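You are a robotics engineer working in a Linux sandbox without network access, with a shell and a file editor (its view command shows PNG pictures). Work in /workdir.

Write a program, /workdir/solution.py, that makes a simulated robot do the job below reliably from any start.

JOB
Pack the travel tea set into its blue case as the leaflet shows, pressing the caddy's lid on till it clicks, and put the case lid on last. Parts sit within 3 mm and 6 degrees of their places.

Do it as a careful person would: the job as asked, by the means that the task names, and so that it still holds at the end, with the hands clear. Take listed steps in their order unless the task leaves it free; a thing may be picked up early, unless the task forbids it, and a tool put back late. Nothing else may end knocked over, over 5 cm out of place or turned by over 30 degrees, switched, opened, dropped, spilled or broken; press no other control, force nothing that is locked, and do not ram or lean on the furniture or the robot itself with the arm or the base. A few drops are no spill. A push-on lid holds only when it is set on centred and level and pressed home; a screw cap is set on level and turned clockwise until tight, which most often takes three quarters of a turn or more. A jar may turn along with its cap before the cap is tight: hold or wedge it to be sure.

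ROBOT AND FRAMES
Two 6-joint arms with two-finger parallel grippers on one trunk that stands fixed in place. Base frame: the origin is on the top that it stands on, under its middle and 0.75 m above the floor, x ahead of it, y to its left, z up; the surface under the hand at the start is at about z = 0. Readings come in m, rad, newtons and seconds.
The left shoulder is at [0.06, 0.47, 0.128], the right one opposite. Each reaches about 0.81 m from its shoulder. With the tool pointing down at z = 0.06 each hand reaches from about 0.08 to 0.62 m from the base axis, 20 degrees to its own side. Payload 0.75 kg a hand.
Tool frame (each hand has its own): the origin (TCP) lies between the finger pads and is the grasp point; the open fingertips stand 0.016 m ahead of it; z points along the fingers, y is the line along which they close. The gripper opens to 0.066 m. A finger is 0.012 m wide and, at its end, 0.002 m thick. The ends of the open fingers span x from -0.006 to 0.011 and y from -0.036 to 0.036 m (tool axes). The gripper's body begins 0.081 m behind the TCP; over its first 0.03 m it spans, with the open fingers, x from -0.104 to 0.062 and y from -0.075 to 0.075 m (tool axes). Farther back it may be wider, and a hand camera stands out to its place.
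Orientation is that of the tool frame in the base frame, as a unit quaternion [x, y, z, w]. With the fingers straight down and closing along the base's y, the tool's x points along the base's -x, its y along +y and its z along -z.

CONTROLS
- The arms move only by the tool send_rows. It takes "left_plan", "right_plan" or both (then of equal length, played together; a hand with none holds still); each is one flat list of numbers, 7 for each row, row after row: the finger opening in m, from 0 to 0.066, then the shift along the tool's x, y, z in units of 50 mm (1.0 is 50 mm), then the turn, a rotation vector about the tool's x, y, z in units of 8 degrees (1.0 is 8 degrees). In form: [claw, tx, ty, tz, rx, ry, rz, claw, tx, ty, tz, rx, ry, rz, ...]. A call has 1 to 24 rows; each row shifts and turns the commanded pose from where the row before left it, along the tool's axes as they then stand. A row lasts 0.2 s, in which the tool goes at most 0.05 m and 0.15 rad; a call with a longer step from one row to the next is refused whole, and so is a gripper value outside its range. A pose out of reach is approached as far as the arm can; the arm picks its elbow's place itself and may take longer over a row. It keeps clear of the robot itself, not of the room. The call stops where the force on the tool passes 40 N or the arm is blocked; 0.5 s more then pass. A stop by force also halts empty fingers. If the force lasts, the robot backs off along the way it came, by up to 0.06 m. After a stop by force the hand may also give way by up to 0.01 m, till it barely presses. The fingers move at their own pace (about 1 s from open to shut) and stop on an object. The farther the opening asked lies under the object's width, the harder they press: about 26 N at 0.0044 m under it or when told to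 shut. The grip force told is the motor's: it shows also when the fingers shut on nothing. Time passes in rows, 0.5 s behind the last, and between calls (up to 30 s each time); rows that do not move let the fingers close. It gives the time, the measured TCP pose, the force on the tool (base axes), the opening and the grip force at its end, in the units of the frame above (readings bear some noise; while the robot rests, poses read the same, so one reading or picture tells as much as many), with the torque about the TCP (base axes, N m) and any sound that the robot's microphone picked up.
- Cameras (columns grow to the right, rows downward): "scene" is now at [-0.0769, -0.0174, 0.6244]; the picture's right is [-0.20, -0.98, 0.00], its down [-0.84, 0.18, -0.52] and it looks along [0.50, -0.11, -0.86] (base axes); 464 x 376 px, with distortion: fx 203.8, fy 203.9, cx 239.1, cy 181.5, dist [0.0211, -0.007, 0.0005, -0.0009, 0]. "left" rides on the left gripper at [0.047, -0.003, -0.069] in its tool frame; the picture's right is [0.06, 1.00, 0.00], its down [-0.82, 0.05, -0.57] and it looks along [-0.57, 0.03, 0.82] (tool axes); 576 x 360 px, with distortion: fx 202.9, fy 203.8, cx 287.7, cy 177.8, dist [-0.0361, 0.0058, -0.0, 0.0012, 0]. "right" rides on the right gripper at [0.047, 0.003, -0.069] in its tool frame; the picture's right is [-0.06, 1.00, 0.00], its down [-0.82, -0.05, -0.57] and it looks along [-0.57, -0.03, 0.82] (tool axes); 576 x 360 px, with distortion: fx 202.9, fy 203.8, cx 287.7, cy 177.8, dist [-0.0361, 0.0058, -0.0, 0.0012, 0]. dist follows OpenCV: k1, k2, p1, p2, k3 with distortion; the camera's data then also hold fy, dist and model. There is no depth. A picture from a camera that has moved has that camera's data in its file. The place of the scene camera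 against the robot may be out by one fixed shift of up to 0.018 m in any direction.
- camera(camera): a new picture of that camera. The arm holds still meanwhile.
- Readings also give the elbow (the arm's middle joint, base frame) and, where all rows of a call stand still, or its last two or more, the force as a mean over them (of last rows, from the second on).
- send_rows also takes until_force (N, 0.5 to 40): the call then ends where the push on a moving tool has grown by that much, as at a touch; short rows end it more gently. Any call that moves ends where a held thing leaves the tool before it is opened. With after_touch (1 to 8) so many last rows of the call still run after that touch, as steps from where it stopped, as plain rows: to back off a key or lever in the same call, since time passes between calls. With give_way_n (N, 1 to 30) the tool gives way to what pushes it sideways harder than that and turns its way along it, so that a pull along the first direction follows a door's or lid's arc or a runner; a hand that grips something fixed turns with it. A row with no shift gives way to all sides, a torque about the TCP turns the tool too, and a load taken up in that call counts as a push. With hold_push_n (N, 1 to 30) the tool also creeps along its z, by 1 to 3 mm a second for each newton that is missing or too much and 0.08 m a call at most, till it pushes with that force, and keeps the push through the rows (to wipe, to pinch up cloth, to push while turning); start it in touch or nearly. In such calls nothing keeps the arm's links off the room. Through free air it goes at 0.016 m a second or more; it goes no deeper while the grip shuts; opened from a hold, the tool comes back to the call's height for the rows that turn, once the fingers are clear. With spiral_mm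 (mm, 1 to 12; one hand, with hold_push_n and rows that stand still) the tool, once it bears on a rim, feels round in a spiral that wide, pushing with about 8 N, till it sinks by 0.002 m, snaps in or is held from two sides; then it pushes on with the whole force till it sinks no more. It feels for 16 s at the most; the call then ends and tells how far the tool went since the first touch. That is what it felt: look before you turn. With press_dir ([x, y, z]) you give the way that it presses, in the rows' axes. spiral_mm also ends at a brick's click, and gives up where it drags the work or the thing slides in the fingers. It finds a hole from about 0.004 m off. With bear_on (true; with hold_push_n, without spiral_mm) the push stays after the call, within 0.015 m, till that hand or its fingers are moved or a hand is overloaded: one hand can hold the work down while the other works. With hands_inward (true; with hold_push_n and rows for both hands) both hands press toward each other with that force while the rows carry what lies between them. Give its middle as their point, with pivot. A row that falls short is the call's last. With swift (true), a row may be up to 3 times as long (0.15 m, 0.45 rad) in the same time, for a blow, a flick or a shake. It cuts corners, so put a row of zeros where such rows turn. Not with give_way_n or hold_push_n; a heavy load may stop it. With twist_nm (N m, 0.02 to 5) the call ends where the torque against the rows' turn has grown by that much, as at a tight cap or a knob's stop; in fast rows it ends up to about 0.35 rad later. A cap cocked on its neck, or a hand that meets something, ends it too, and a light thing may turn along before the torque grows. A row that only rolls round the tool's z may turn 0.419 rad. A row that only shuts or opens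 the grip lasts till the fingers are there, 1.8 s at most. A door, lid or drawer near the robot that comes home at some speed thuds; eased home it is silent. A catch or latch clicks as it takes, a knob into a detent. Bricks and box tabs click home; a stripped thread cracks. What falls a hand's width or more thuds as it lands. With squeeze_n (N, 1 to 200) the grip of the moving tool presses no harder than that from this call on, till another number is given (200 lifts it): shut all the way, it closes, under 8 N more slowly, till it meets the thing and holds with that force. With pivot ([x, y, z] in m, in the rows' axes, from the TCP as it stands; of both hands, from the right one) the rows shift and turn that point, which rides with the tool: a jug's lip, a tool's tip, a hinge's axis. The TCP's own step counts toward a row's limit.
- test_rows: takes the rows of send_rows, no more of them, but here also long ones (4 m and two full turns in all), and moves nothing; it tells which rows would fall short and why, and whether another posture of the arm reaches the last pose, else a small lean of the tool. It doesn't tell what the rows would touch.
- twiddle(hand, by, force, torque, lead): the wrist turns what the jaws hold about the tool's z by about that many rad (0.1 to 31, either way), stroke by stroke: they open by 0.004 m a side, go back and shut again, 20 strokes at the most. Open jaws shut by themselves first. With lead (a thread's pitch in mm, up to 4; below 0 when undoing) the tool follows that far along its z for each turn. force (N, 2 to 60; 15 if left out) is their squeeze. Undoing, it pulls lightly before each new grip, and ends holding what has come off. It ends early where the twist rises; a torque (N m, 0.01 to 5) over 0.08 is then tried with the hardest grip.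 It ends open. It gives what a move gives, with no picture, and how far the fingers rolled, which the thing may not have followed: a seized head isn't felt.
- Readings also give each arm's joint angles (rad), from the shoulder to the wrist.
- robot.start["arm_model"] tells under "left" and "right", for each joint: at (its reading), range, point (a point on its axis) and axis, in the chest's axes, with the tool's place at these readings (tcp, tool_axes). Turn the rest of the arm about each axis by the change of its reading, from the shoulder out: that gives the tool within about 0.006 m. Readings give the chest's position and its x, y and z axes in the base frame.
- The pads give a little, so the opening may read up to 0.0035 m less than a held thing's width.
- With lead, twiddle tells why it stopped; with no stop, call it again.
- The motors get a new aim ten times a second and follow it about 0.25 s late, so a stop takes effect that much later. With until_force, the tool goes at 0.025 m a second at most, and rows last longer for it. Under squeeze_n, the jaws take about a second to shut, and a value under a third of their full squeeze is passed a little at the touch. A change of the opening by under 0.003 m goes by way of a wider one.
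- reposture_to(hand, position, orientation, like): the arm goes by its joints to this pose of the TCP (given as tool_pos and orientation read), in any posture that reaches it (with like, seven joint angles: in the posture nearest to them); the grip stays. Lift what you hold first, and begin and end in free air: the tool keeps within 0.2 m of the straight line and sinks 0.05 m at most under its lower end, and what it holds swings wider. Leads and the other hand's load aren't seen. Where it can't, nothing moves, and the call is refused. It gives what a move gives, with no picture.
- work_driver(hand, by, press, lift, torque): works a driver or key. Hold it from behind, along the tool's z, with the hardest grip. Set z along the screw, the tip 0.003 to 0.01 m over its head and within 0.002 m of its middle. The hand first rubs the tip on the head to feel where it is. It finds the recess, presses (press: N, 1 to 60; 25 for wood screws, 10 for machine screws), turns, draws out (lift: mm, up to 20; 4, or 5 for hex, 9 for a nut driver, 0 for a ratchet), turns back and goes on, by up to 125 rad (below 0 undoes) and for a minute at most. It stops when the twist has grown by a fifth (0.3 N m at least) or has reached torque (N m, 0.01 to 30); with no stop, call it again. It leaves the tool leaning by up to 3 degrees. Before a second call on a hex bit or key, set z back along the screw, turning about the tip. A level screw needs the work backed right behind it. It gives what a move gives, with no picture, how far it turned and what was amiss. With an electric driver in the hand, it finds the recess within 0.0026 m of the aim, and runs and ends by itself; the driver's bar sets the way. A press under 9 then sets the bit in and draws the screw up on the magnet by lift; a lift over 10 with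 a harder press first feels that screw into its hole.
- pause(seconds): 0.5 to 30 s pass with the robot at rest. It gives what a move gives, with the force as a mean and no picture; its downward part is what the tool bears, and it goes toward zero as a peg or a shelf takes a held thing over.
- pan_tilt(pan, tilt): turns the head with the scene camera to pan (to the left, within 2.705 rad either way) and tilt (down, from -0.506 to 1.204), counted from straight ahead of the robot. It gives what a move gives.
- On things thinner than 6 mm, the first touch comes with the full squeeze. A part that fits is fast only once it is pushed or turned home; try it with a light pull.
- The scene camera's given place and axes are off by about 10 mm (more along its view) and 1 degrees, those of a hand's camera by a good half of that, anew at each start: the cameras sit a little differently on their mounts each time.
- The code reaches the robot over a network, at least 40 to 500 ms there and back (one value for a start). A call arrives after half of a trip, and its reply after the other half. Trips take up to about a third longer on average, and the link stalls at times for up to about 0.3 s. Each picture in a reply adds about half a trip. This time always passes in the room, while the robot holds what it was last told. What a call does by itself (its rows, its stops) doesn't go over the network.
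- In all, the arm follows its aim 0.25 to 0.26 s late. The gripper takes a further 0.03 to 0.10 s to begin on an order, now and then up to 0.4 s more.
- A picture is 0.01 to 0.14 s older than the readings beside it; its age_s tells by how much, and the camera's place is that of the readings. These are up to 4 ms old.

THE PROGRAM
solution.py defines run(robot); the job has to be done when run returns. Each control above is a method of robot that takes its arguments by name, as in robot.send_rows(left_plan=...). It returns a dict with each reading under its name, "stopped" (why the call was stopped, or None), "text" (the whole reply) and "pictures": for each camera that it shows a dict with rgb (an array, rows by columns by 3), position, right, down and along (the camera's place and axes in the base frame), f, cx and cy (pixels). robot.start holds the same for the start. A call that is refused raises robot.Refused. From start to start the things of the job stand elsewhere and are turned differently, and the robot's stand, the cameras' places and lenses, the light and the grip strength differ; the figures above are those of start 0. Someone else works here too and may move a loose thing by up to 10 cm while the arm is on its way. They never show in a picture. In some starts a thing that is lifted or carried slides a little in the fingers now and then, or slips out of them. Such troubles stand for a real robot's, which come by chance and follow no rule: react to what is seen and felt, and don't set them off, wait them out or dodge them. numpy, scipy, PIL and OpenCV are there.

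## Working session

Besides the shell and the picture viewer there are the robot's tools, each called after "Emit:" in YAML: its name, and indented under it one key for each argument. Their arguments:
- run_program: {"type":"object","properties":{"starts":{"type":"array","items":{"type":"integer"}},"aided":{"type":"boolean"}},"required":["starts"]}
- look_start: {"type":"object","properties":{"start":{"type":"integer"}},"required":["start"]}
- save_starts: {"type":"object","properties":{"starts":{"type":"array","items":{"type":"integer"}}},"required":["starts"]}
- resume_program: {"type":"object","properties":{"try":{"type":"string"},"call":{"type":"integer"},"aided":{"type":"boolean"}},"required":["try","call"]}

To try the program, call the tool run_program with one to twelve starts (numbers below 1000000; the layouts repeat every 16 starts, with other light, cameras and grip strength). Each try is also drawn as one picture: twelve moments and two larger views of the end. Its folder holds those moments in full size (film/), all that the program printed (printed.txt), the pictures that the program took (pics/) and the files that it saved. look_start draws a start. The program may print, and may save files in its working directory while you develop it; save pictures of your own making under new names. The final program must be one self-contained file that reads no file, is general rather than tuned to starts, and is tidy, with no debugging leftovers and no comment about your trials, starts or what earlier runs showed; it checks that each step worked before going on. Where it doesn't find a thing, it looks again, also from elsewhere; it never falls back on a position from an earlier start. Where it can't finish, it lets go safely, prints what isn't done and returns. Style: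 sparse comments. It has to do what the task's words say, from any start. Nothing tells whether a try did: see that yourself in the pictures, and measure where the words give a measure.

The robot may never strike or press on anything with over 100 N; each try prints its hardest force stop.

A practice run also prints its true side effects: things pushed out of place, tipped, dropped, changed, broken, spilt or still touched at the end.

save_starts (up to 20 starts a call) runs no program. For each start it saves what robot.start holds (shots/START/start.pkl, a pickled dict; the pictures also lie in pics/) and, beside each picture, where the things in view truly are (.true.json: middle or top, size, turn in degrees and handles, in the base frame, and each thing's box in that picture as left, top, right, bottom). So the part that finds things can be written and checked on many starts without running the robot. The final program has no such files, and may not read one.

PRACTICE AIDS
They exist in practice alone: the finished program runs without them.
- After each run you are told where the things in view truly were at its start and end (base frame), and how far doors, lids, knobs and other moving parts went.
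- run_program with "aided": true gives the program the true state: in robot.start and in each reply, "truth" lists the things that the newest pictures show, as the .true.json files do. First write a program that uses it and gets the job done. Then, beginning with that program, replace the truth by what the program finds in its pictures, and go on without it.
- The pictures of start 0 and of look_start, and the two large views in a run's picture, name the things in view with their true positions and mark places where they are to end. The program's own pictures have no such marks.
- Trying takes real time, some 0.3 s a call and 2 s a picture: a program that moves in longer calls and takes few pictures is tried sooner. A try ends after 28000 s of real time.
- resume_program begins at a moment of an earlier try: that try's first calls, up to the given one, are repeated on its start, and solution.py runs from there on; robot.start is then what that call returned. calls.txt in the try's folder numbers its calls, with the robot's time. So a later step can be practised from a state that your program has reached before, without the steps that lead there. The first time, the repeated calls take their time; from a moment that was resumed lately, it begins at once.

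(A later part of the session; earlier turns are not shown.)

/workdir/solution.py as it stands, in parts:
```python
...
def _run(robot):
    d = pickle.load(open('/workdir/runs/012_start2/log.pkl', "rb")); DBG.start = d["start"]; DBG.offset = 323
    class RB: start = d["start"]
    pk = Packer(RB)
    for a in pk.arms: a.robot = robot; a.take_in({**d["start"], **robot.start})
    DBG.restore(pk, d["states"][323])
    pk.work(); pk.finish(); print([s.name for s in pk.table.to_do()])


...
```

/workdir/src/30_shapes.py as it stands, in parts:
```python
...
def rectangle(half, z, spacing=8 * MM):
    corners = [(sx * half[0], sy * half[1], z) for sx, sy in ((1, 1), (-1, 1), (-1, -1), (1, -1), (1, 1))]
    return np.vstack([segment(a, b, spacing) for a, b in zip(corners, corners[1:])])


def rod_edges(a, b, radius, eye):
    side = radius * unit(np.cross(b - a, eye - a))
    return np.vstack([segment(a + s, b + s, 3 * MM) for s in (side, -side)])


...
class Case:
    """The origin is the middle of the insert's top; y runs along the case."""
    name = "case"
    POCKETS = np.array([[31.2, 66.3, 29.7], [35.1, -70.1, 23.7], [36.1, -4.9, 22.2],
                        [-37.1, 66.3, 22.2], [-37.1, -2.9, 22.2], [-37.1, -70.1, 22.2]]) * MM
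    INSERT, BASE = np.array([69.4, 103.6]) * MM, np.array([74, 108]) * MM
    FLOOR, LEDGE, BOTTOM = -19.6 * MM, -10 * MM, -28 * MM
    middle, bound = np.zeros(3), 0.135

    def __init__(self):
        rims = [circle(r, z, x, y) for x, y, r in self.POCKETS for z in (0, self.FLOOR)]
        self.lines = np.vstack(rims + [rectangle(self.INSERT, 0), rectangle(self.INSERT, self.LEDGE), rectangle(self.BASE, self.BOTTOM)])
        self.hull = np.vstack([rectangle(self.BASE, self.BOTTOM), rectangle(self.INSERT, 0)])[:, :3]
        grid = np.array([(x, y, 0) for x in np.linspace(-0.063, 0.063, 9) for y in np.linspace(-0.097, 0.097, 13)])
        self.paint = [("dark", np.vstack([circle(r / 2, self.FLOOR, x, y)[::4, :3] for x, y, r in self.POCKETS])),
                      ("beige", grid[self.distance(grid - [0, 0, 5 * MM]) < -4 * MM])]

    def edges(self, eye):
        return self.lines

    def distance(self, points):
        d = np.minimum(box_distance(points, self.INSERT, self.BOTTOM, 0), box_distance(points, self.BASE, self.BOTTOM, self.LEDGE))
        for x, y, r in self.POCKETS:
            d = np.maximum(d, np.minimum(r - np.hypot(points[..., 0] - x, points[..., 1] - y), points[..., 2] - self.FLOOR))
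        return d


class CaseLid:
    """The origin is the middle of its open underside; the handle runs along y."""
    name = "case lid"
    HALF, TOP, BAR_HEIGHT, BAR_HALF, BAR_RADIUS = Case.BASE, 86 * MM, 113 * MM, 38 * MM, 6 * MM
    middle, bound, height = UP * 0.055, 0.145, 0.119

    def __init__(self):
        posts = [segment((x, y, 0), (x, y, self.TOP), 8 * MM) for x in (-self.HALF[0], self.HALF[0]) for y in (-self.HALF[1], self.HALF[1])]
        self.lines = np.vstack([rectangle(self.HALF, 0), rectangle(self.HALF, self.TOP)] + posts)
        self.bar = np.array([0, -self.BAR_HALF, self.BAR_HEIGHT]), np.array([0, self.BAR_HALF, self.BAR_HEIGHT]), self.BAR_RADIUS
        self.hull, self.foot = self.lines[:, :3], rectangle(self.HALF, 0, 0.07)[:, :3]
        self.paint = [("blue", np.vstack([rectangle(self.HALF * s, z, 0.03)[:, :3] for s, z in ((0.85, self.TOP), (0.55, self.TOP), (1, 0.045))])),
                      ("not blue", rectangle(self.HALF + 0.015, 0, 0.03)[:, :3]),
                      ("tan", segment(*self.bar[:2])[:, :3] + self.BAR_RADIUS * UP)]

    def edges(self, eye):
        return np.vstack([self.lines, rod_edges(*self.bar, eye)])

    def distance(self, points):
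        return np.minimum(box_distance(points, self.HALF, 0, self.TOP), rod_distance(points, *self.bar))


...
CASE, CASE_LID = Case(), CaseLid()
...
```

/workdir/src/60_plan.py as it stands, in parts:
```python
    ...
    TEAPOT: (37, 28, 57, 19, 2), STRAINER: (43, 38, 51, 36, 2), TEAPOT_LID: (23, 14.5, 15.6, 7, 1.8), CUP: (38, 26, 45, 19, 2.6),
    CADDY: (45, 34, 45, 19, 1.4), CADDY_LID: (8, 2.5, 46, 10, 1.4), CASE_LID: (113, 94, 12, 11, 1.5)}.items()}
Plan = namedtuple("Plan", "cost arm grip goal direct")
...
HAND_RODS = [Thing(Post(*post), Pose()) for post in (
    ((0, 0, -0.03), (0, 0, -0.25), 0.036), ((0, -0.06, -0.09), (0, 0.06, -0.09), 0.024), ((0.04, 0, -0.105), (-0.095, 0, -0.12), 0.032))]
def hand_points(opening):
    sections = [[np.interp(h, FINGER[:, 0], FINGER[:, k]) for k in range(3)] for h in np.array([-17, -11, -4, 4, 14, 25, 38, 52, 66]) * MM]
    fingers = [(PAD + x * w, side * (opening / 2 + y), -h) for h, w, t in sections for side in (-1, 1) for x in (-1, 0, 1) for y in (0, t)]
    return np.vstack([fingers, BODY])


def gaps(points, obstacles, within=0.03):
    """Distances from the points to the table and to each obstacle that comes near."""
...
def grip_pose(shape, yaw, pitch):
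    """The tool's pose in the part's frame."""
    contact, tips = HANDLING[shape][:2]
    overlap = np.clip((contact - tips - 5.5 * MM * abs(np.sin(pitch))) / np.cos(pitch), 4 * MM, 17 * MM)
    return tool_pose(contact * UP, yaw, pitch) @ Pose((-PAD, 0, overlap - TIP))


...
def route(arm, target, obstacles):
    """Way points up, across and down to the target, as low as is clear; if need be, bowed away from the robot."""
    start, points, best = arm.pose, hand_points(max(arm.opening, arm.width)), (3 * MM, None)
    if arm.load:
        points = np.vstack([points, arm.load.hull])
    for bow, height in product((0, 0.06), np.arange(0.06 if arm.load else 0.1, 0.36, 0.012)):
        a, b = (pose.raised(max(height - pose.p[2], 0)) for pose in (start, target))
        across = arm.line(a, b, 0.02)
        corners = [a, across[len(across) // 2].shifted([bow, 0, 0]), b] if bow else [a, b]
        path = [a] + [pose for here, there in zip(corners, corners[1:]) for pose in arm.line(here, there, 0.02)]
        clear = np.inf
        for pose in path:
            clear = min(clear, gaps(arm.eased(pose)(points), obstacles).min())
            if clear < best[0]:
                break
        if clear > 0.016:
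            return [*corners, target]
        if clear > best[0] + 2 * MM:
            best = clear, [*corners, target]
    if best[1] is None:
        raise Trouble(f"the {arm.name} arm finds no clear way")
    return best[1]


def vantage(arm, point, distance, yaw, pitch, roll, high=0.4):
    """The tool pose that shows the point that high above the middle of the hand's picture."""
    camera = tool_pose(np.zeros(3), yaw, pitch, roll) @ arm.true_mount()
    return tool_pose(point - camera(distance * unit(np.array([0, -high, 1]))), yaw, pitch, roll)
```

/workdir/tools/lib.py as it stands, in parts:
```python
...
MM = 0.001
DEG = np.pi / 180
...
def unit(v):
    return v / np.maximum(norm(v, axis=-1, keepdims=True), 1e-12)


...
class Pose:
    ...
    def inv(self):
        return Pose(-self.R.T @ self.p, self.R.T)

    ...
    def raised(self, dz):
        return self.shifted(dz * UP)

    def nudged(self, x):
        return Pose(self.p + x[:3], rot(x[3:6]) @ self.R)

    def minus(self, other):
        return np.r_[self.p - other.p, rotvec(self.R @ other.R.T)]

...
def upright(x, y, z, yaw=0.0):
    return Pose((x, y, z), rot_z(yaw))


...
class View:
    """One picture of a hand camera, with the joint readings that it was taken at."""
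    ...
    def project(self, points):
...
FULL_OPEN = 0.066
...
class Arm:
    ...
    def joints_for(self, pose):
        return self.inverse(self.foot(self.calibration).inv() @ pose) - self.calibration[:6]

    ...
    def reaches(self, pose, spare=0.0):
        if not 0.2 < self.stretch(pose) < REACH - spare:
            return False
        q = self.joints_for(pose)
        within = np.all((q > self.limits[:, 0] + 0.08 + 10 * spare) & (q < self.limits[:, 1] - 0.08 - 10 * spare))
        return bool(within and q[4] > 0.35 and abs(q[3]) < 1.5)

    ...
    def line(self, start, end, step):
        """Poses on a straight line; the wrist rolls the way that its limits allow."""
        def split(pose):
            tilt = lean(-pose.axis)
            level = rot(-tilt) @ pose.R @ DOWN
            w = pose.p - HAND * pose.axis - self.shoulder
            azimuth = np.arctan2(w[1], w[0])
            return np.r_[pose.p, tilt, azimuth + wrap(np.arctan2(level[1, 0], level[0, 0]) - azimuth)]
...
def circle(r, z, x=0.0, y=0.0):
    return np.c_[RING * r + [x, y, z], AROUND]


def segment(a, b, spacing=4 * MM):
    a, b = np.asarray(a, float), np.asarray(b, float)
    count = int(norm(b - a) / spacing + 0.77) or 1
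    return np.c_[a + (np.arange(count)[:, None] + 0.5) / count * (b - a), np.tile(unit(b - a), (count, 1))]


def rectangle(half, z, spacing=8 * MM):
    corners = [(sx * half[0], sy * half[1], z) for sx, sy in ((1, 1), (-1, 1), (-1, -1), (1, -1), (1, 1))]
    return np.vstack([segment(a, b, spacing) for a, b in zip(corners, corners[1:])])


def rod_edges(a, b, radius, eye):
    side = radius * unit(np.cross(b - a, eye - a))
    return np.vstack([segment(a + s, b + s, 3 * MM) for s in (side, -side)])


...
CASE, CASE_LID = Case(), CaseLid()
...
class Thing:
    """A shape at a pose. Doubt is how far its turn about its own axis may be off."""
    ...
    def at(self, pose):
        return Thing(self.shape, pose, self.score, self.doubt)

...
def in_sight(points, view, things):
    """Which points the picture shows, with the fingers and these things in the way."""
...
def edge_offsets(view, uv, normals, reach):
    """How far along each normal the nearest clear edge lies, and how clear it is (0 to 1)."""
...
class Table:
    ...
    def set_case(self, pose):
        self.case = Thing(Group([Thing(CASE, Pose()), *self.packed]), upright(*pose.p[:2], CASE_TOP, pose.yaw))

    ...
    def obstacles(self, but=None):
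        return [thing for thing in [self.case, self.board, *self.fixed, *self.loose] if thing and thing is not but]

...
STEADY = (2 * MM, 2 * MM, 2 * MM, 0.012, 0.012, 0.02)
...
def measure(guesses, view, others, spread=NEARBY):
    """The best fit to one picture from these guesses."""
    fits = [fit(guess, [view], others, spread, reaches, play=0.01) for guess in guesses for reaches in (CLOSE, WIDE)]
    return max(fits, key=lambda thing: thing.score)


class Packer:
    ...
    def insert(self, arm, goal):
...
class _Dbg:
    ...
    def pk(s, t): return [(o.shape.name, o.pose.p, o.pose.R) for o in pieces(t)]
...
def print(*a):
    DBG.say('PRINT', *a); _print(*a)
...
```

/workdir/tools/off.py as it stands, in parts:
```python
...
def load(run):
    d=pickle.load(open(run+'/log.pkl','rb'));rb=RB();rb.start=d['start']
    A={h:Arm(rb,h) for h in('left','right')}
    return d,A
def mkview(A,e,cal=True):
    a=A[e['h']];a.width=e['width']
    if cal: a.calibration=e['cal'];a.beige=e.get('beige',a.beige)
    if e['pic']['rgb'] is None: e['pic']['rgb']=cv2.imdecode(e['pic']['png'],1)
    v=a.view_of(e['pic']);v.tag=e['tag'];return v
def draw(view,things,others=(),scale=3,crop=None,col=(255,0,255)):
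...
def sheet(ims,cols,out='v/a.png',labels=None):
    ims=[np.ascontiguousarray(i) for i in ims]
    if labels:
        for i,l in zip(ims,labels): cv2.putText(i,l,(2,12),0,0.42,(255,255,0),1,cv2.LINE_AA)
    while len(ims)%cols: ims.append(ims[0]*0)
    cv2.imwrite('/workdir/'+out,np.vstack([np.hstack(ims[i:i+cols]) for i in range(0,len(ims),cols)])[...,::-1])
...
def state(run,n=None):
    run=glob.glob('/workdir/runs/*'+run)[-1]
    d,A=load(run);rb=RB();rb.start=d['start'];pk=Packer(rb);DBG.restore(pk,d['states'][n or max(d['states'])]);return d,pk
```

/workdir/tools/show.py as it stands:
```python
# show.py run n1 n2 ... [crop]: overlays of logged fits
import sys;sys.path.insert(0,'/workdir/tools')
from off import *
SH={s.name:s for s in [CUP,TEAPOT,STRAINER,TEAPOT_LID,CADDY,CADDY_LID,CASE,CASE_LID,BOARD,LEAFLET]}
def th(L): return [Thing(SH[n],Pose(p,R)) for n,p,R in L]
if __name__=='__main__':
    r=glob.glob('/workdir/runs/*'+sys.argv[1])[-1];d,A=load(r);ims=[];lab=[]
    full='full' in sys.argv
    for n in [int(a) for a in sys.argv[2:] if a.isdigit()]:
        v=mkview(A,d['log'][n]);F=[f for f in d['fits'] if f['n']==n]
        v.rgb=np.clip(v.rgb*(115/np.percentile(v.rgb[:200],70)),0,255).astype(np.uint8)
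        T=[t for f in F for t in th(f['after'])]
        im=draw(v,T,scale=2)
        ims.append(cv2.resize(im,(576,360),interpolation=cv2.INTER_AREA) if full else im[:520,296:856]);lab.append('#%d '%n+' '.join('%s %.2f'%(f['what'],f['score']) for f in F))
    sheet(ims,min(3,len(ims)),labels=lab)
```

View /workdir/v/a.png

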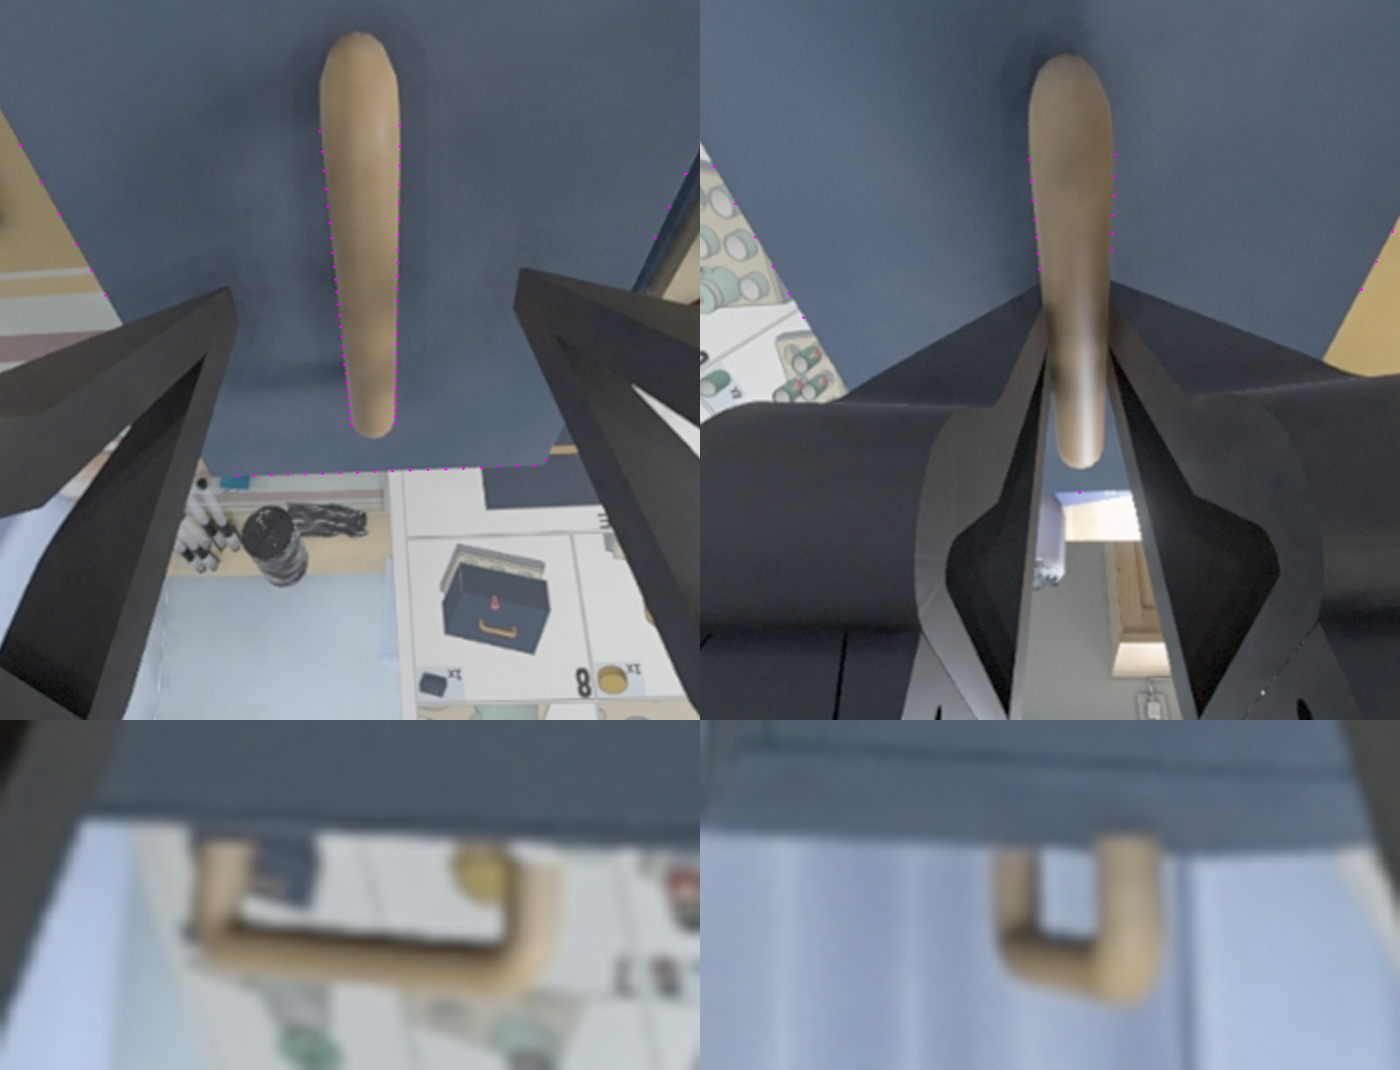

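```bash
cd /workdir && cat > /tmp/r.py <<'E'
import sys;sys.path.insert(0,'/workdir/tools')
from show import *
import copy
np.set_printoptions(precision=2)
d,A=load('runs/014_start2');_,pk=state('012_start2',323);case=pk.table.case
V={t:[mkview(A,e) for e in d['log'] if e['tag']==t] for t in ('bare','hover','seated')}
K=[1000]*3+[1/DEG]*3
C=[measure([case],v,(),STEADY) for v in V['bare']]
ref=upright(*np.mean([c.pose.p for c in C],0)[:2],0.037,np.mean([c.pose.yaw for c in C]));case=case.at(ref)
for t in V:
    for w,c in zip(V[t],C): w.pose=ref@c.pose.inv()@w.pose
def posts(half,a,b,sp=3*MM): return np.vstack([segment((x,y,a),(x,y,b),sp) for x in (-half[0],half[0]) for y in (-half[1],half[1])])
names='lx ly top barh barr bx by ledge ix iy itop'.split();p0=np.array([74,108,86,113,6,74,108,-10,69.4,103.6,0])*MM
def rect(h,z): 
    r=rectangle(np.array([.074,.108]),0,6*MM);r[:,:2]*=np.array(h)/[.074,.108];r[:,2]=z;return r
def post(h,a,b,n):
    r=posts([1,1],0,1,1/n);r[:,:2]*=h;r[:,2]=a+r[:,2]*(b-a);return r
def lidlines(p,eye,t):
    L=[rect(p[:2],p[2]),post(p[:2],0,p[2],20),rod_edges(np.array([0,-.03,p[3]]),np.array([0,.03,p[3]]),p[4],eye)]
    return np.vstack(L+([rect(p[:2],0)] if t=='hover' else []))
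def caselines(p,eye,t):
    L=[rect(p[5:7],-.028),post(p[5:7],-.028,p[7],5)]
    if t!='seated': L+=[rect(p[8:10],p[7]),post(p[8:10],p[7],0,3)]
    if t=='bare': L+=[rect(p[8:10],p[10])]
    return np.vstack(L)
lids={'hover':ref.nudged(np.array([-.0035,-.001,.0045,-.006,.008,0])),'seated':ref.raised(-.01)}
views=[(t,v) for t in V for v in V[t]];cam0=[v.pose for t,v in views]
x=np.zeros(11+12+6*len(views))
def unpack(x):
    for k,(t,v) in enumerate(views): v.pose=cam0[k].nudged(x[23+6*k:29+6*k])
    return p0+x[:11],{'hover':lids['hover'].nudged(x[11:17]),'seated':lids['seated'].nudged(x[17:23])}
def pts(p,L,t,v):
    out=[]
    for pose,f in ((ref,caselines),)+(((L[t],lidlines),) if t in L else ()):
        e=f(p,pose.inv()(v.pose.p),t);out.append(np.c_[pose(e[:,:3]),e[:,3:]@pose.R.T])
    return np.vstack(out)
for it,reach in enumerate((3,2,1.5,1.5)):
    p,L=unpack(x);M=[]
    for t,v in views:
        E=pts(p,L,t,v);occ=[case]+([Thing(CASE_LID,L[t])] if t in L else []);m=in_sight(E[:,:3],v,occ)
        if t=='hover': m&=E[:,2]<L[t].p[2]+0.1
        uv=v.project(E[m,:3]);al=unit(v.project(E[m,:3]+1e-4*E[m,3:])-uv);n=np.stack([-al[:,1],al[:,0]],-1)
        o,c=edge_offsets(v,uv,n,reach);M.append((m,uv+n*o[:,None],n,c))
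    def res(x):
        p,L=unpack(x);out=[x[:11]/np.array([.3,.3,3,3,1,.3,.3,1,1,1,1])/MM,x[23:]/np.tile([1e-3]*3+[4e-3]*3,len(views)),(L['seated'].minus(ref.raised(p[7])))[2:5]/[1e-4,5e-4,5e-4]]
        for (t,v),(m,uv,n,c) in zip(views,M): out.append(((v.project(pts(p,L,t,v)[m,:3])-uv)*n).sum(1)*c/0.25)
        return np.concatenate(out)
    r=least_squares(res,x,x_scale=1e-3,loss='cauchy',max_nfev=8);x=r.x
    print(dict(zip(names,((p0+x[:11])*1000).round(2))),np.median(np.abs(r.fun))*.25)
p,L=unpack(x)
for t in L: print(t,L[t].minus(ref)*K)
pickle.dump((ref.p,ref.R,{t:(L[t].p,L[t].R) for t in L}),open('/tmp/lidref.pkl','wb'))
E
time python3 /tmp/r.py
```

```text
{'lx': np.float64(74.66), 'ly': np.float64(108.13), 'top': np.float64(87.05), 'barh': np.float64(112.2), 'barr': np.float64(5.96), 'bx': np.float64(74.08), 'by': np.float64(108.37), 'ledge': np.float64(-10.21), 'ix': np.float64(69.62), 'iy': np.float64(103.61), 'itop': np.float64(-0.13)} 0.15027727080604025
{'lx': np.float64(75.95), 'ly': np.float64(111.78), 'top': np.float64(87.62), 'barh': np.float64(112.97), 'barr': np.float64(5.91), 'bx': np.float64(74.0), 'by': np.float64(108.08), 'ledge': np.float64(-10.28), 'ix': np.float64(69.39), 'iy': np.float64(103.3), 'itop': np.float64(-0.11)} 0.1333144464684487
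{'lx': np.float64(76.08), 'ly': np.float64(112.14), 'top': np.float64(87.79), 'barh': np.float64(113.25), 'barr': np.float64(6.0), 'bx': np.float64(74.02), 'by': np.float64(108.25), 'ledge': np.float64(-10.32), 'ix': np.float64(69.42), 'iy': np.float64(103.47), 'itop': np.float64(-0.14)} 0.12110984381115533
{'lx': np.float64(76.1), 'ly': np.float64(111.8), 'top': np.float64(87.99), 'barh': np.float64(113.42), 'barr': np.float64(5.99), 'bx': np.float64(74.03), 'by': np.float64(108.23), 'ledge': np.float64(-10.37), 'ix': np.float64(69.38), 'iy': np.float64(103.42), 'itop': np.float64(-0.19)} 0.12354200164012029
hover [ 1.31 -7.07  2.26 -0.57  0.52 -0.09]
seated [  2.90  -3.51 -11.71   0.10  -0.15  -0.27]
real	1m9.771s
user	1m15.281s
sys	0m0.400s
```

```bash
cd /workdir && sed -i 's/np.array(\[.3,.3,3,3,1,.3,.3,1,1,1,1\])/np.array([.001,.001,3,3,1,.001,.001,1,1,1,1])/; s/for it,reach in enumerate((3,2,1.5,1.5))/for it,reach in enumerate((3,2,1.5))/' /tmp/r.py && cat >> /tmp/r.py <<'E'
ims=[]
for k in (9,12,16,19):
    t,v=views[k];v.rgb=(255*(v.rgb/255.)**0.6).astype(np.uint8);im=cv2.resize(v.rgb,None,fx=4,fy=4,interpolation=cv2.INTER_CUBIC)
    m,uv,n,c=M[k];P=v.project(pts(p,L,t,v)[m,:3]);e=((uv-P)*n).sum(1)
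    for a,b,w in zip(P,n*e[:,None],c):
        f=lambda u:tuple(np.round(((u+.5)*4-.5)*4).astype(int))
        if w>0.3: cv2.line(im,f(a),f(a+b*6),(255,0,255),1,cv2.LINE_AA,2);cv2.circle(im,f(a),4,(0,255,0),-1,cv2.LINE_AA,2)
    u=(P.min(0)+P.max(0))*2;ims.append(cv2.getRectSubPix(im,(720,600),tuple(map(float,u))))
sheet(ims,2)
E
time python3 /tmp/r.py
```

```text
{'lx': np.float64(74.0), 'ly': np.float64(108.0), 'top': np.float64(86.83), 'barh': np.float64(111.91), 'barr': np.float64(5.96), 'bx': np.float64(74.0), 'by': np.float64(108.0), 'ledge': np.float64(-10.11), 'ix': np.float64(69.62), 'iy': np.float64(103.34), 'itop': np.float64(-0.02)} 0.1621244570087369
{'lx': np.float64(74.0), 'ly': np.float64(108.0), 'top': np.float64(86.73), 'barh': np.float64(112.06), 'barr': np.float64(6.13), 'bx': np.float64(74.0), 'by': np.float64(108.0), 'ledge': np.float64(-10.38), 'ix': np.float64(69.42), 'iy': np.float64(103.2), 'itop': np.float64(-0.18)} 0.1331844641352372
{'lx': np.float64(74.0), 'ly': np.float64(108.0), 'top': np.float64(86.54), 'barh': np.float64(111.66), 'barr': np.float64(5.9), 'bx': np.float64(74.0), 'by': np.float64(108.0), 'ledge': np.float64(-10.41), 'ix': np.float64(69.42), 'iy': np.float64(103.23), 'itop': np.float64(-0.25)} 0.12389598580875069
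hover [-1.49 -2.45  2.83 -0.52  0.48  0.21]
seated [  0.94   0.71 -10.42   0.02  -0.22  -0.01]
real	0m53.514s
user	0m56.726s
sys	0m0.395s
```

View /workdir/v/a.png

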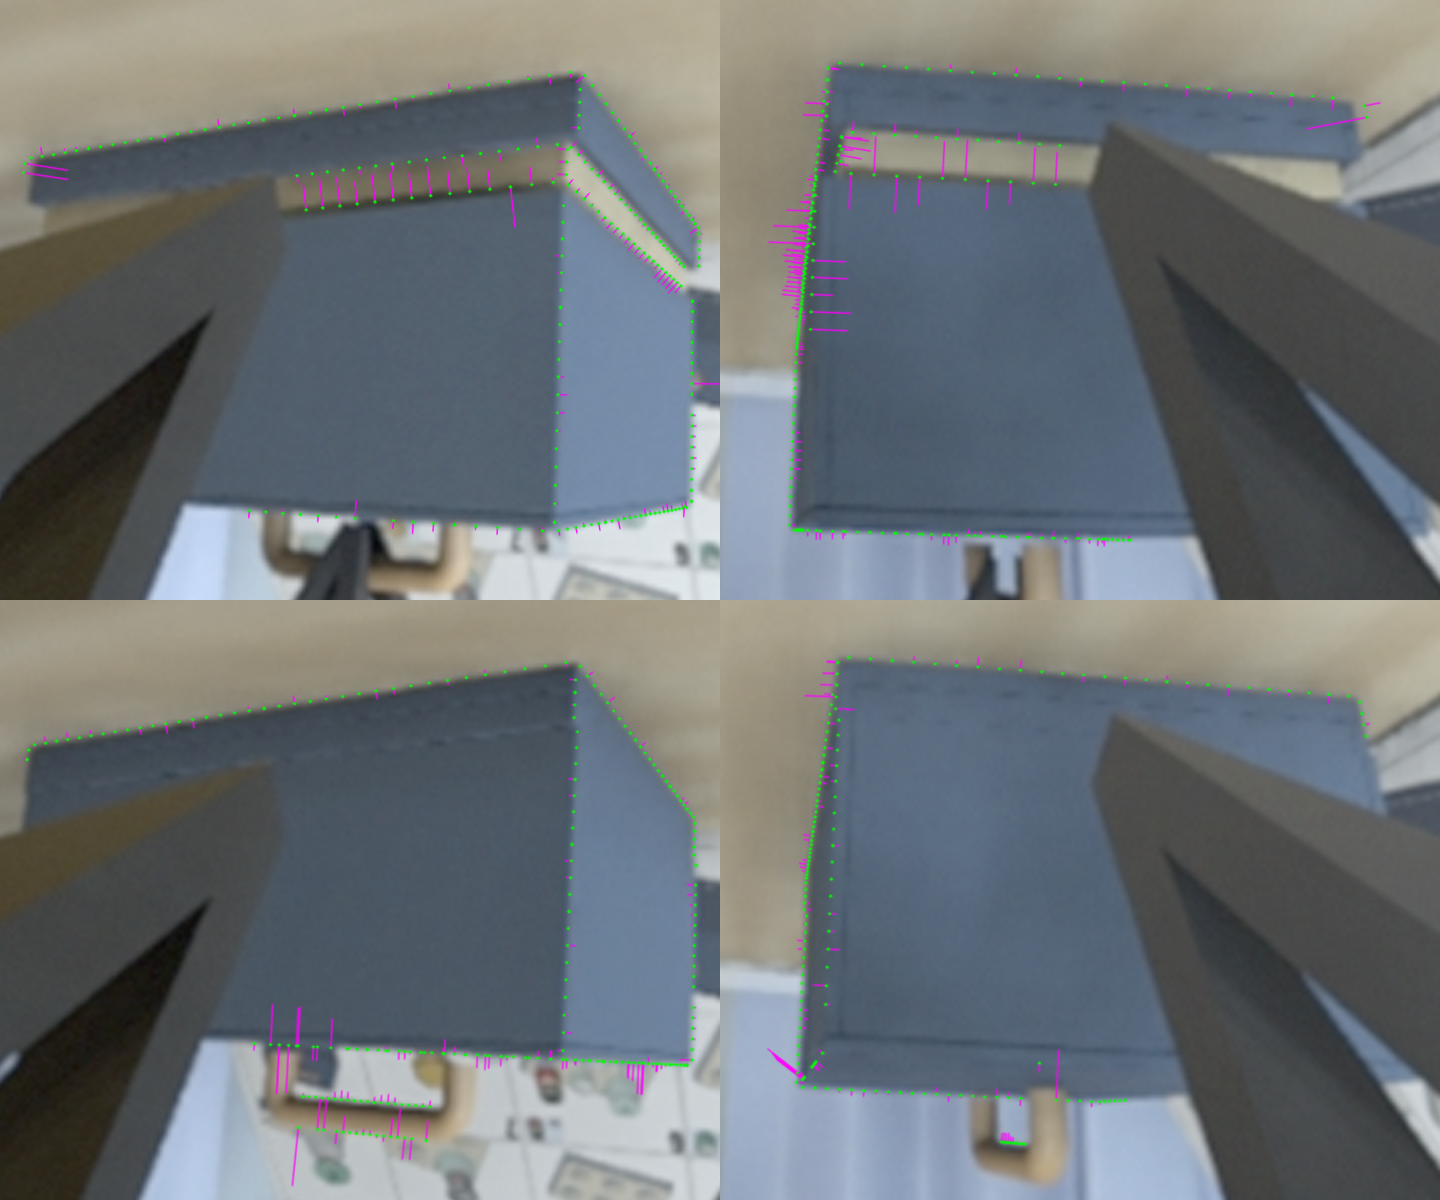

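```bash
cd /workdir && python3 - <<'E'
def sub(f,a,b,n=1):
    s=open(f).read();assert s.count(a)>=1,(f,a);open(f,'w').write(s.replace(a,b) if n==0 else s.replace(a,b,n))
f='src/30_shapes.py'
sub(f,"def rod_edges(","""def corners(half, bottom, top, spacing):
    return np.vstack([segment((x, y, bottom), (x, y, top), spacing) for x in (-half[0], half[0]) for y in (-half[1], half[1])])


def rod_edges(""")
sub(f,"""        self.lines = np.vstack(rims + [rectangle(self.INSERT, 0), rectangle(self.INSERT, self.LEDGE), rectangle(self.BASE, self.BOTTOM)])
""","""        self.lines = np.vstack(rims + [rectangle(self.INSERT, 0), rectangle(self.INSERT, self.LEDGE), rectangle(self.BASE, self.BOTTOM),
                                       corners(self.BASE, self.BOTTOM + 2 * MM, self.LEDGE - 2 * MM, 1.5 * MM)])
""")
sub(f,"""        posts = [segment((x, y, 0), (x, y, self.TOP), 8 * MM) for x in (-self.HALF[0], self.HALF[0]) for y in (-self.HALF[1], self.HALF[1])]
        self.lines = np.vstack([rectangle(self.HALF, 0), rectangle(self.HALF, self.TOP)] + posts)
""","""        self.lines = np.vstack([rectangle(self.HALF, 0, 0.012), rectangle(self.HALF, self.TOP), corners(self.HALF, 0, self.TOP, 3 * MM)])
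""")
sub(f,"Case.BASE, 86 * MM, 113 * MM,","Case.BASE, 86.8 * MM, 112.6 * MM,")
sub(f,"-19.6 * MM, -10 * MM, -28 * MM","-19.6 * MM, -10.2 * MM, -28 * MM")
sub('src/60_plan.py',"CASE_LID: (113, 94, 12, 11, 1.5)","CASE_LID: (112.6, 94, 12, 10, 1.5)")
f='src/60_plan.py'
s=open(f).read().replace("corners = [a, across","ways = [a, across").replace("zip(corners, corners[1:])","zip(ways, ways[1:])").replace("[*corners, target]","[*ways, target]");open(f,'w').write(s)
f='src/30_shapes.py'
s=open(f).read().replace("    corners = [(sx * half[0]","    ends = [(sx * half[0]").replace("zip(corners, corners[1:])","zip(ends, ends[1:])");open(f,'w').write(s)
E
cat > /tmp/r.py <<'E'
import sys;sys.path.insert(0,'/workdir/tools')
from off import *
d,pk=state('012_start2',323);T=pk.table;R,L=pk.arms
T.loose=[]
def fake(w,t):
    e=next(e for e in d['log'] if e['h']==w.name);w.width=0.066
    v=View({**e['pic'],'rgb':np.zeros((360,576,3),np.uint8)},w,w.joints_for(t));return v
rows={}
for y0 in (-0.09,0.01):
  T.set_case(upright(0.35,y0,0))
  for hold,w in ((R,L),(L,R)):
    lid=Thing(CASE_LID,T.case.pose.raised(0.005));lid2=lid.at(lid.pose.raised(0.08))
    hands=[l.pose@grip_pose(CASE_LID,a*DEG,p*DEG) for l in (lid,lid2) for a in (90,-90) for p in (-18,0)]
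    obs=T.obstacles()+[lid,lid2]+[r.at(h) for r in HAND_RODS for h in hands]
    for yaw in (30,40,50):
      for pitch,high,dist in ((20,0,0.33),(25,-0.1,0.33),(25,-0.2,0.33),(30,-0.1,0.33),(30,-0.1,0.36),(35,-0.1,0.35),(20,-0.2,0.33),(15,-0.3,0.33)):
            t=vantage(w,T.case.pose([-0.0,-0.0*w.side,0]),dist,yaw*DEG*w.side,pitch*DEG,0,high)
            v=fake(w,t)
            a=in_sight(lid.pose(corners(Case.BASE,0,0.086,0.003)[:,:3]),v,[lid]).reshape(4,-1).mean(1);b=in_sight(T.case.pose(corners(Case.BASE,-.026,-.012,0.0015)[:,:3]),v,[lid,Thing(CASE,T.case.pose)]).reshape(4,-1).mean(1)
            rows.setdefault((yaw,pitch,high,dist),[]).append('%s g%3.0f %.1f %.1f'%('Y' if w.reaches(t) else 'n',1000*gaps(t(hand_points(FULL_OPEN)),obs,0.06).min(),np.sort(a)[1],np.sort(b)[1]))
            if len(rows[(yaw,pitch,high,dist)])==4: rows[(yaw,pitch,high,dist)].append('z %.3f'%v.pose.p[2])
for k,r in rows.items(): print(k,' | '.join(r))
E
python3 /tmp/r.py
```

```text
(30, 20, 0, 0.33) Y g 35 0.0 0.0 | Y g 36 0.0 0.0 | Y g 35 0.0 0.0 | Y g 36 0.0 0.0 | z 0.226
(30, 25, -0.1, 0.33) Y g 51 0.0 0.0 | Y g 84 0.0 0.0 | Y g 80 0.0 0.0 | Y g 64 0.0 0.0 | z 0.172
(30, 25, -0.2, 0.33) Y g 38 0.0 0.0 | Y g 67 0.0 0.0 | Y g 64 0.0 0.0 | Y g 58 0.0 0.0 | z 0.142
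(30, 30, -0.1, 0.33) Y g 36 0.0 0.0 | Y g 77 0.0 0.0 | Y g 74 0.0 0.0 | Y g 59 0.0 0.0 | z 0.146
(30, 30, -0.1, 0.36) Y g 10 0.0 0.0 | Y g 91 0.0 0.0 | Y g 81 0.0 0.0 | Y g 56 0.0 0.0 | z 0.155
(30, 35, -0.1, 0.35) Y g  6 0.0 0.0 | Y g 65 0.0 0.0 | Y g 60 0.0 0.0 | Y g 56 0.0 0.0 | z 0.123
(30, 20, -0.2, 0.33) Y g 53 0.0 0.0 | Y g 66 0.0 0.0 | Y g 66 0.0 0.0 | Y g 63 0.0 0.0 | z 0.169
(30, 15, -0.3, 0.33) Y g 54 0.0 0.0 | Y g 60 0.0 0.0 | Y g 55 0.0 0.0 | Y g 60 0.0 0.0 | z 0.167
(40, 20, 0, 0.33) Y g 37 0.0 0.0 | Y g 37 0.0 0.0 | Y g 37 0.0 0.0 | Y g 37 0.0 0.0 | z 0.226
(40, 25, -0.1, 0.33) Y g 68 0.0 0.0 | Y g 72 0.0 0.0 | Y g 68 0.0 0.0 | Y g 72 0.0 0.0 | z 0.172
(40, 25, -0.2, 0.33) Y g 57 0.0 0.0 | Y g 62 0.0 0.0 | Y g 57 0.0 0.0 | Y g 62 0.0 0.0 | z 0.142
(40, 30, -0.1, 0.33) Y g 62 0.0 0.0 | Y g 75 0.0 0.0 | Y g 71 0.0 0.0 | Y g 75 0.0 0.0 | z 0.146
(40, 30, -0.1, 0.36) Y g 55 0.0 0.0 | Y g 82 0.0 0.0 | Y g 83 0.0 0.0 | Y g 86 0.0 0.0 | z 0.155
(40, 35, -0.1, 0.35) Y g 54 0.0 0.0 | n g 61 0.0 0.0 | Y g 58 0.0 0.0 | Y g 61 0.0 0.0 | z 0.123
(40, 20, -0.2, 0.33) Y g 53 0.0 0.0 | Y g 58 0.0 0.0 | Y g 53 0.0 0.0 | Y g 58 0.0 0.0 | z 0.169
(40, 15, -0.3, 0.33) Y g 41 0.0 0.0 | Y g 46 0.0 0.0 | Y g 41 0.0 0.0 | Y g 46 0.0 0.0 | z 0.167
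(50, 20, 0, 0.33) Y g 38 0.0 0.0 | Y g 41 0.0 0.0 | Y g 38 0.0 0.0 | Y g 41 0.0 0.0 | z 0.226
(50, 25, -0.1, 0.33) Y g 63 0.0 0.0 | Y g 65 0.0 0.0 | Y g 63 0.0 0.0 | Y g 65 0.0 0.0 | z 0.172
(50, 25, -0.2, 0.33) Y g 49 0.0 0.0 | Y g 52 0.0 0.0 | Y g 49 0.0 0.0 | Y g 52 0.0 0.0 | z 0.142
(50, 30, -0.1, 0.33) Y g 64 0.0 0.0 | Y g 66 0.0 0.0 | Y g 64 0.0 0.0 | Y g 66 0.0 0.0 | z 0.146
(50, 30, -0.1, 0.36) Y g 83 0.0 0.0 | Y g 58 0.0 0.0 | Y g 83 0.0 0.0 | Y g 86 0.0 0.0 | z 0.155
(50, 35, -0.1, 0.35) Y g 58 0.0 0.0 | n g 39 0.0 0.0 | Y g 57 0.0 0.0 | Y g 61 0.0 0.0 | z 0.123
(50, 20, -0.2, 0.33) Y g 46 0.0 0.0 | Y g 49 0.0 0.0 | Y g 46 0.0 0.0 | Y g 49 0.0 0.0 | z 0.169
(50, 15, -0.3, 0.33) Y g 30 0.0 0.0 | Y g 34 0.0 0.0 | Y g 30 0.0 0.0 | Y g 34 0.0 0.0 | z 0.167
```

```bash
cd /workdir && cat > /tmp/r2.py <<'E'
exec(open('/tmp/r.py').read().split('rows={}')[0])
T.set_case(upright(0.35,-0.04,0));lid=Thing(CASE_LID,T.case.pose.raised(0.005))
for w in (L,R):
  for yaw,pitch,high,dist in ((40,30,-0.1,0.36),(40,25,-0.2,0.36),(50,25,-0.2,0.36),(40,45,0.3,0.33),(40,50,0.35,0.33)):
    t=vantage(w,T.case.pose.p,dist,yaw*DEG*w.side,pitch*DEG,0,high);v=fake(w,t);out=[]
    for z in (-0.02,0.01,0.08):
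        uv=v.project(T.case.pose(corners(Case.BASE,z-1e-4,z+1e-4,1)[:,:3]));uv=uv[np.argsort(uv[:,0])][[0,-1]]
        gap=[np.flatnonzero(v.hidden[int(u[1])]) for u in uv]
        out.append('%3.0f..%3.0f in %3d..%3d'%(uv[0,0],uv[1,0],max([0,*gap[0][gap[0]<288]]),min([576,*gap[1][gap[1]>288]])))
    print(w.name,yaw,pitch,high,dist,w.reaches(t),' | '.join(out),'z %.3f'%v.pose.p[2],(w.joints_for(t)/DEG)[3:5])
E
python3 /tmp/r2.py
```

```text
left 40 30 -0.1 0.36 True 217..362 in 217..353 | 214..364 in 212..356 | 207..369 in 202..364 z 0.152 [-31.1  45.0]
left 40 25 -0.2 0.36 True 217..362 in 211..356 | 213..365 in 207..360 | 205..372 in 196..369 z 0.148 [-24.5  46.1]
left 50 25 -0.2 0.36 True 222..365 in 210..356 | 219..368 in 206..359 | 211..375 in 195..369 z 0.148 [-17.1  39.2]
left 40 45 0.3 0.33 True 208..373 in   0..576 | 206..373 in   0..576 | 201..374 in 223..348 z 0.182 [-48.6  42.4]
left 40 50 0.35 0.33 True 207..374 in   0..576 | 205..374 in   0..576 | 201..374 in 224..348 z 0.169 [-59.9  41.5]
right 40 30 -0.1 0.36 True 214..358 in 232..373 | 212..361 in 230..378 | 207..369 in 222..391 z 0.155 [-29.2  46.6]
right 40 25 -0.2 0.36 True 214..359 in 229..379 | 211..363 in 226..385 | 204..371 in 218..399 z 0.152 [-22.8  47.1]
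right 50 25 -0.2 0.36 True 211..354 in 230..381 | 208..357 in 227..385 | 200..365 in 218..399 z 0.152 [-12.5  41.7]
right 40 45 0.3 0.33 True 203..368 in   0..576 | 203..370 in   0..576 | 201..375 in 236..365 z 0.185 [-45.7  43.3]
right 40 50 0.35 0.33 True 202..369 in   0..576 | 202..371 in   0..576 | 202..375 in 236..363 z 0.172 [-56.7  42.9]
```

```bash
cd /workdir && sed -i 's/for yaw in (30,40,50):/for yaw in (25,35,45):/; s/for pitch,high,dist in (.*):$/for pitch,high,dist in ((40,0.4,0.3),(45,0.4,0.3),(45,0.45,0.28),(50,0.45,0.3),(50,0.45,0.28),(55,0.45,0.28)):/' /tmp/r.py && python3 /tmp/r.py
```

```text
(25, 40, 0.4, 0.3) Y g 43 0.0 0.0 | Y g 44 0.0 0.0 | Y g 43 0.0 0.0 | Y g 44 0.0 0.0 | z 0.216
(25, 45, 0.4, 0.3) Y g 30 0.0 0.0 | Y g 59 0.0 0.0 | Y g 56 0.0 0.0 | Y g 59 0.0 0.0 | z 0.195
(25, 45, 0.45, 0.28) Y g 34 0.0 0.0 | Y g 37 0.0 0.0 | Y g 34 0.0 0.0 | Y g 37 0.0 0.0 | z 0.194
(25, 50, 0.45, 0.3) Y g 20 0.7 0.5 | Y g 63 0.0 0.0 | Y g 60 0.7 0.5 | Y g 63 0.0 0.0 | z 0.183
(25, 50, 0.45, 0.28) Y g 27 0.0 0.0 | Y g 47 0.0 0.0 | Y g 44 0.0 0.0 | Y g 47 0.0 0.0 | z 0.173
(25, 55, 0.45, 0.28) Y g 17 0.0 0.0 | Y g 56 0.0 0.0 | Y g 53 0.0 0.0 | Y g 56 0.0 0.0 | z 0.151
(35, 40, 0.4, 0.3) Y g 27 0.7 0.0 | Y g 31 0.6 0.0 | Y g 27 0.7 0.0 | Y g 31 0.6 0.0 | z 0.216
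(35, 45, 0.4, 0.3) Y g 39 0.7 0.2 | Y g 41 0.6 0.2 | Y g 39 0.7 0.2 | Y g 41 0.6 0.2 | z 0.195
(35, 45, 0.45, 0.28) Y g 17 0.8 0.0 | Y g 21 0.7 0.0 | Y g 17 0.8 0.0 | Y g 21 0.7 0.0 | z 0.194
(35, 50, 0.45, 0.3) Y g 43 0.8 0.0 | Y g 45 0.7 0.0 | Y g 43 0.8 0.0 | Y g 45 0.7 0.0 | z 0.183
(35, 50, 0.45, 0.28) Y g 26 0.8 0.0 | Y g 30 0.7 0.0 | Y g 26 0.8 0.0 | Y g 30 0.7 0.0 | z 0.173
(35, 55, 0.45, 0.28) Y g 36 0.7 0.0 | Y g 38 0.7 0.0 | Y g 36 0.7 0.0 | Y g 38 0.7 0.0 | z 0.151
(45, 40, 0.4, 0.3) Y g 20 0.6 0.0 | Y g 18 0.4 0.0 | Y g 20 0.6 0.0 | Y g 18 0.4 0.0 | z 0.216
(45, 45, 0.4, 0.3) Y g 31 0.6 0.0 | Y g 30 0.4 0.0 | Y g 31 0.6 0.0 | Y g 30 0.4 0.0 | z 0.195
(45, 45, 0.45, 0.28) Y g 11 0.7 0.0 | Y g  7 0.6 0.0 | Y g 11 0.7 0.0 | Y g  7 0.6 0.0 | z 0.194
(45, 50, 0.45, 0.3) Y g 36 0.7 0.0 | Y g 35 0.6 0.0 | Y g 36 0.7 0.0 | Y g 35 0.6 0.0 | z 0.183
(45, 50, 0.45, 0.28) Y g 20 0.7 0.0 | Y g 18 0.6 0.0 | Y g 20 0.7 0.0 | Y g 18 0.6 0.0 | z 0.173
(45, 55, 0.45, 0.28) Y g 29 0.7 0.0 | Y g 28 0.6 0.0 | Y g 29 0.7 0.0 | Y g 28 0.6 0.0 | z 0.151
```

```bash
cd /workdir && cat > /tmp/r2.py <<'E'
exec(open('/tmp/r.py').read().split('rows={}')[0])
T.set_case(upright(0.35,-0.04,0));lid=Thing(CASE_LID,T.case.pose.raised(0.005));ims=[]
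for w,(yaw,pitch,high,dist) in ((L,(40,50,0.45,0.31)),(L,(40,55,0.55,0.3)),(R,(40,50,0.55,0.31)),(R,(40,55,0.6,0.32))):
    t=vantage(w,T.case.pose.p,dist,yaw*DEG*w.side,pitch*DEG,0,high);v=fake(w,t);v.rgb[:]=200;v.rgb[v.hidden]=80
    ims.append(draw(v,[lid,Thing(CASE,T.case.pose)],scale=2)[:400,300:860]);print(w.reaches(t),v.pose.p,w.joints_for(t)/DEG)
sheet(ims,2)
E
python3 /tmp/r2.py
```

```text
True [0.1 0.1 0.2] [ 83.9  -7.2 122.9 -56.0  39.7  80.6]
True [0.1 0.1 0.2] [ 84.0  -6.6 125.0 -67.0  38.3  90.8]
True [ 0.1 -0.2  0.2] [ 80.3 -22.1 131.4 -48.3  40.1  70.2]
True [ 0.1 -0.2  0.2] [ 85.1 -25.2 136.7 -59.1  41.6  82.6]
```

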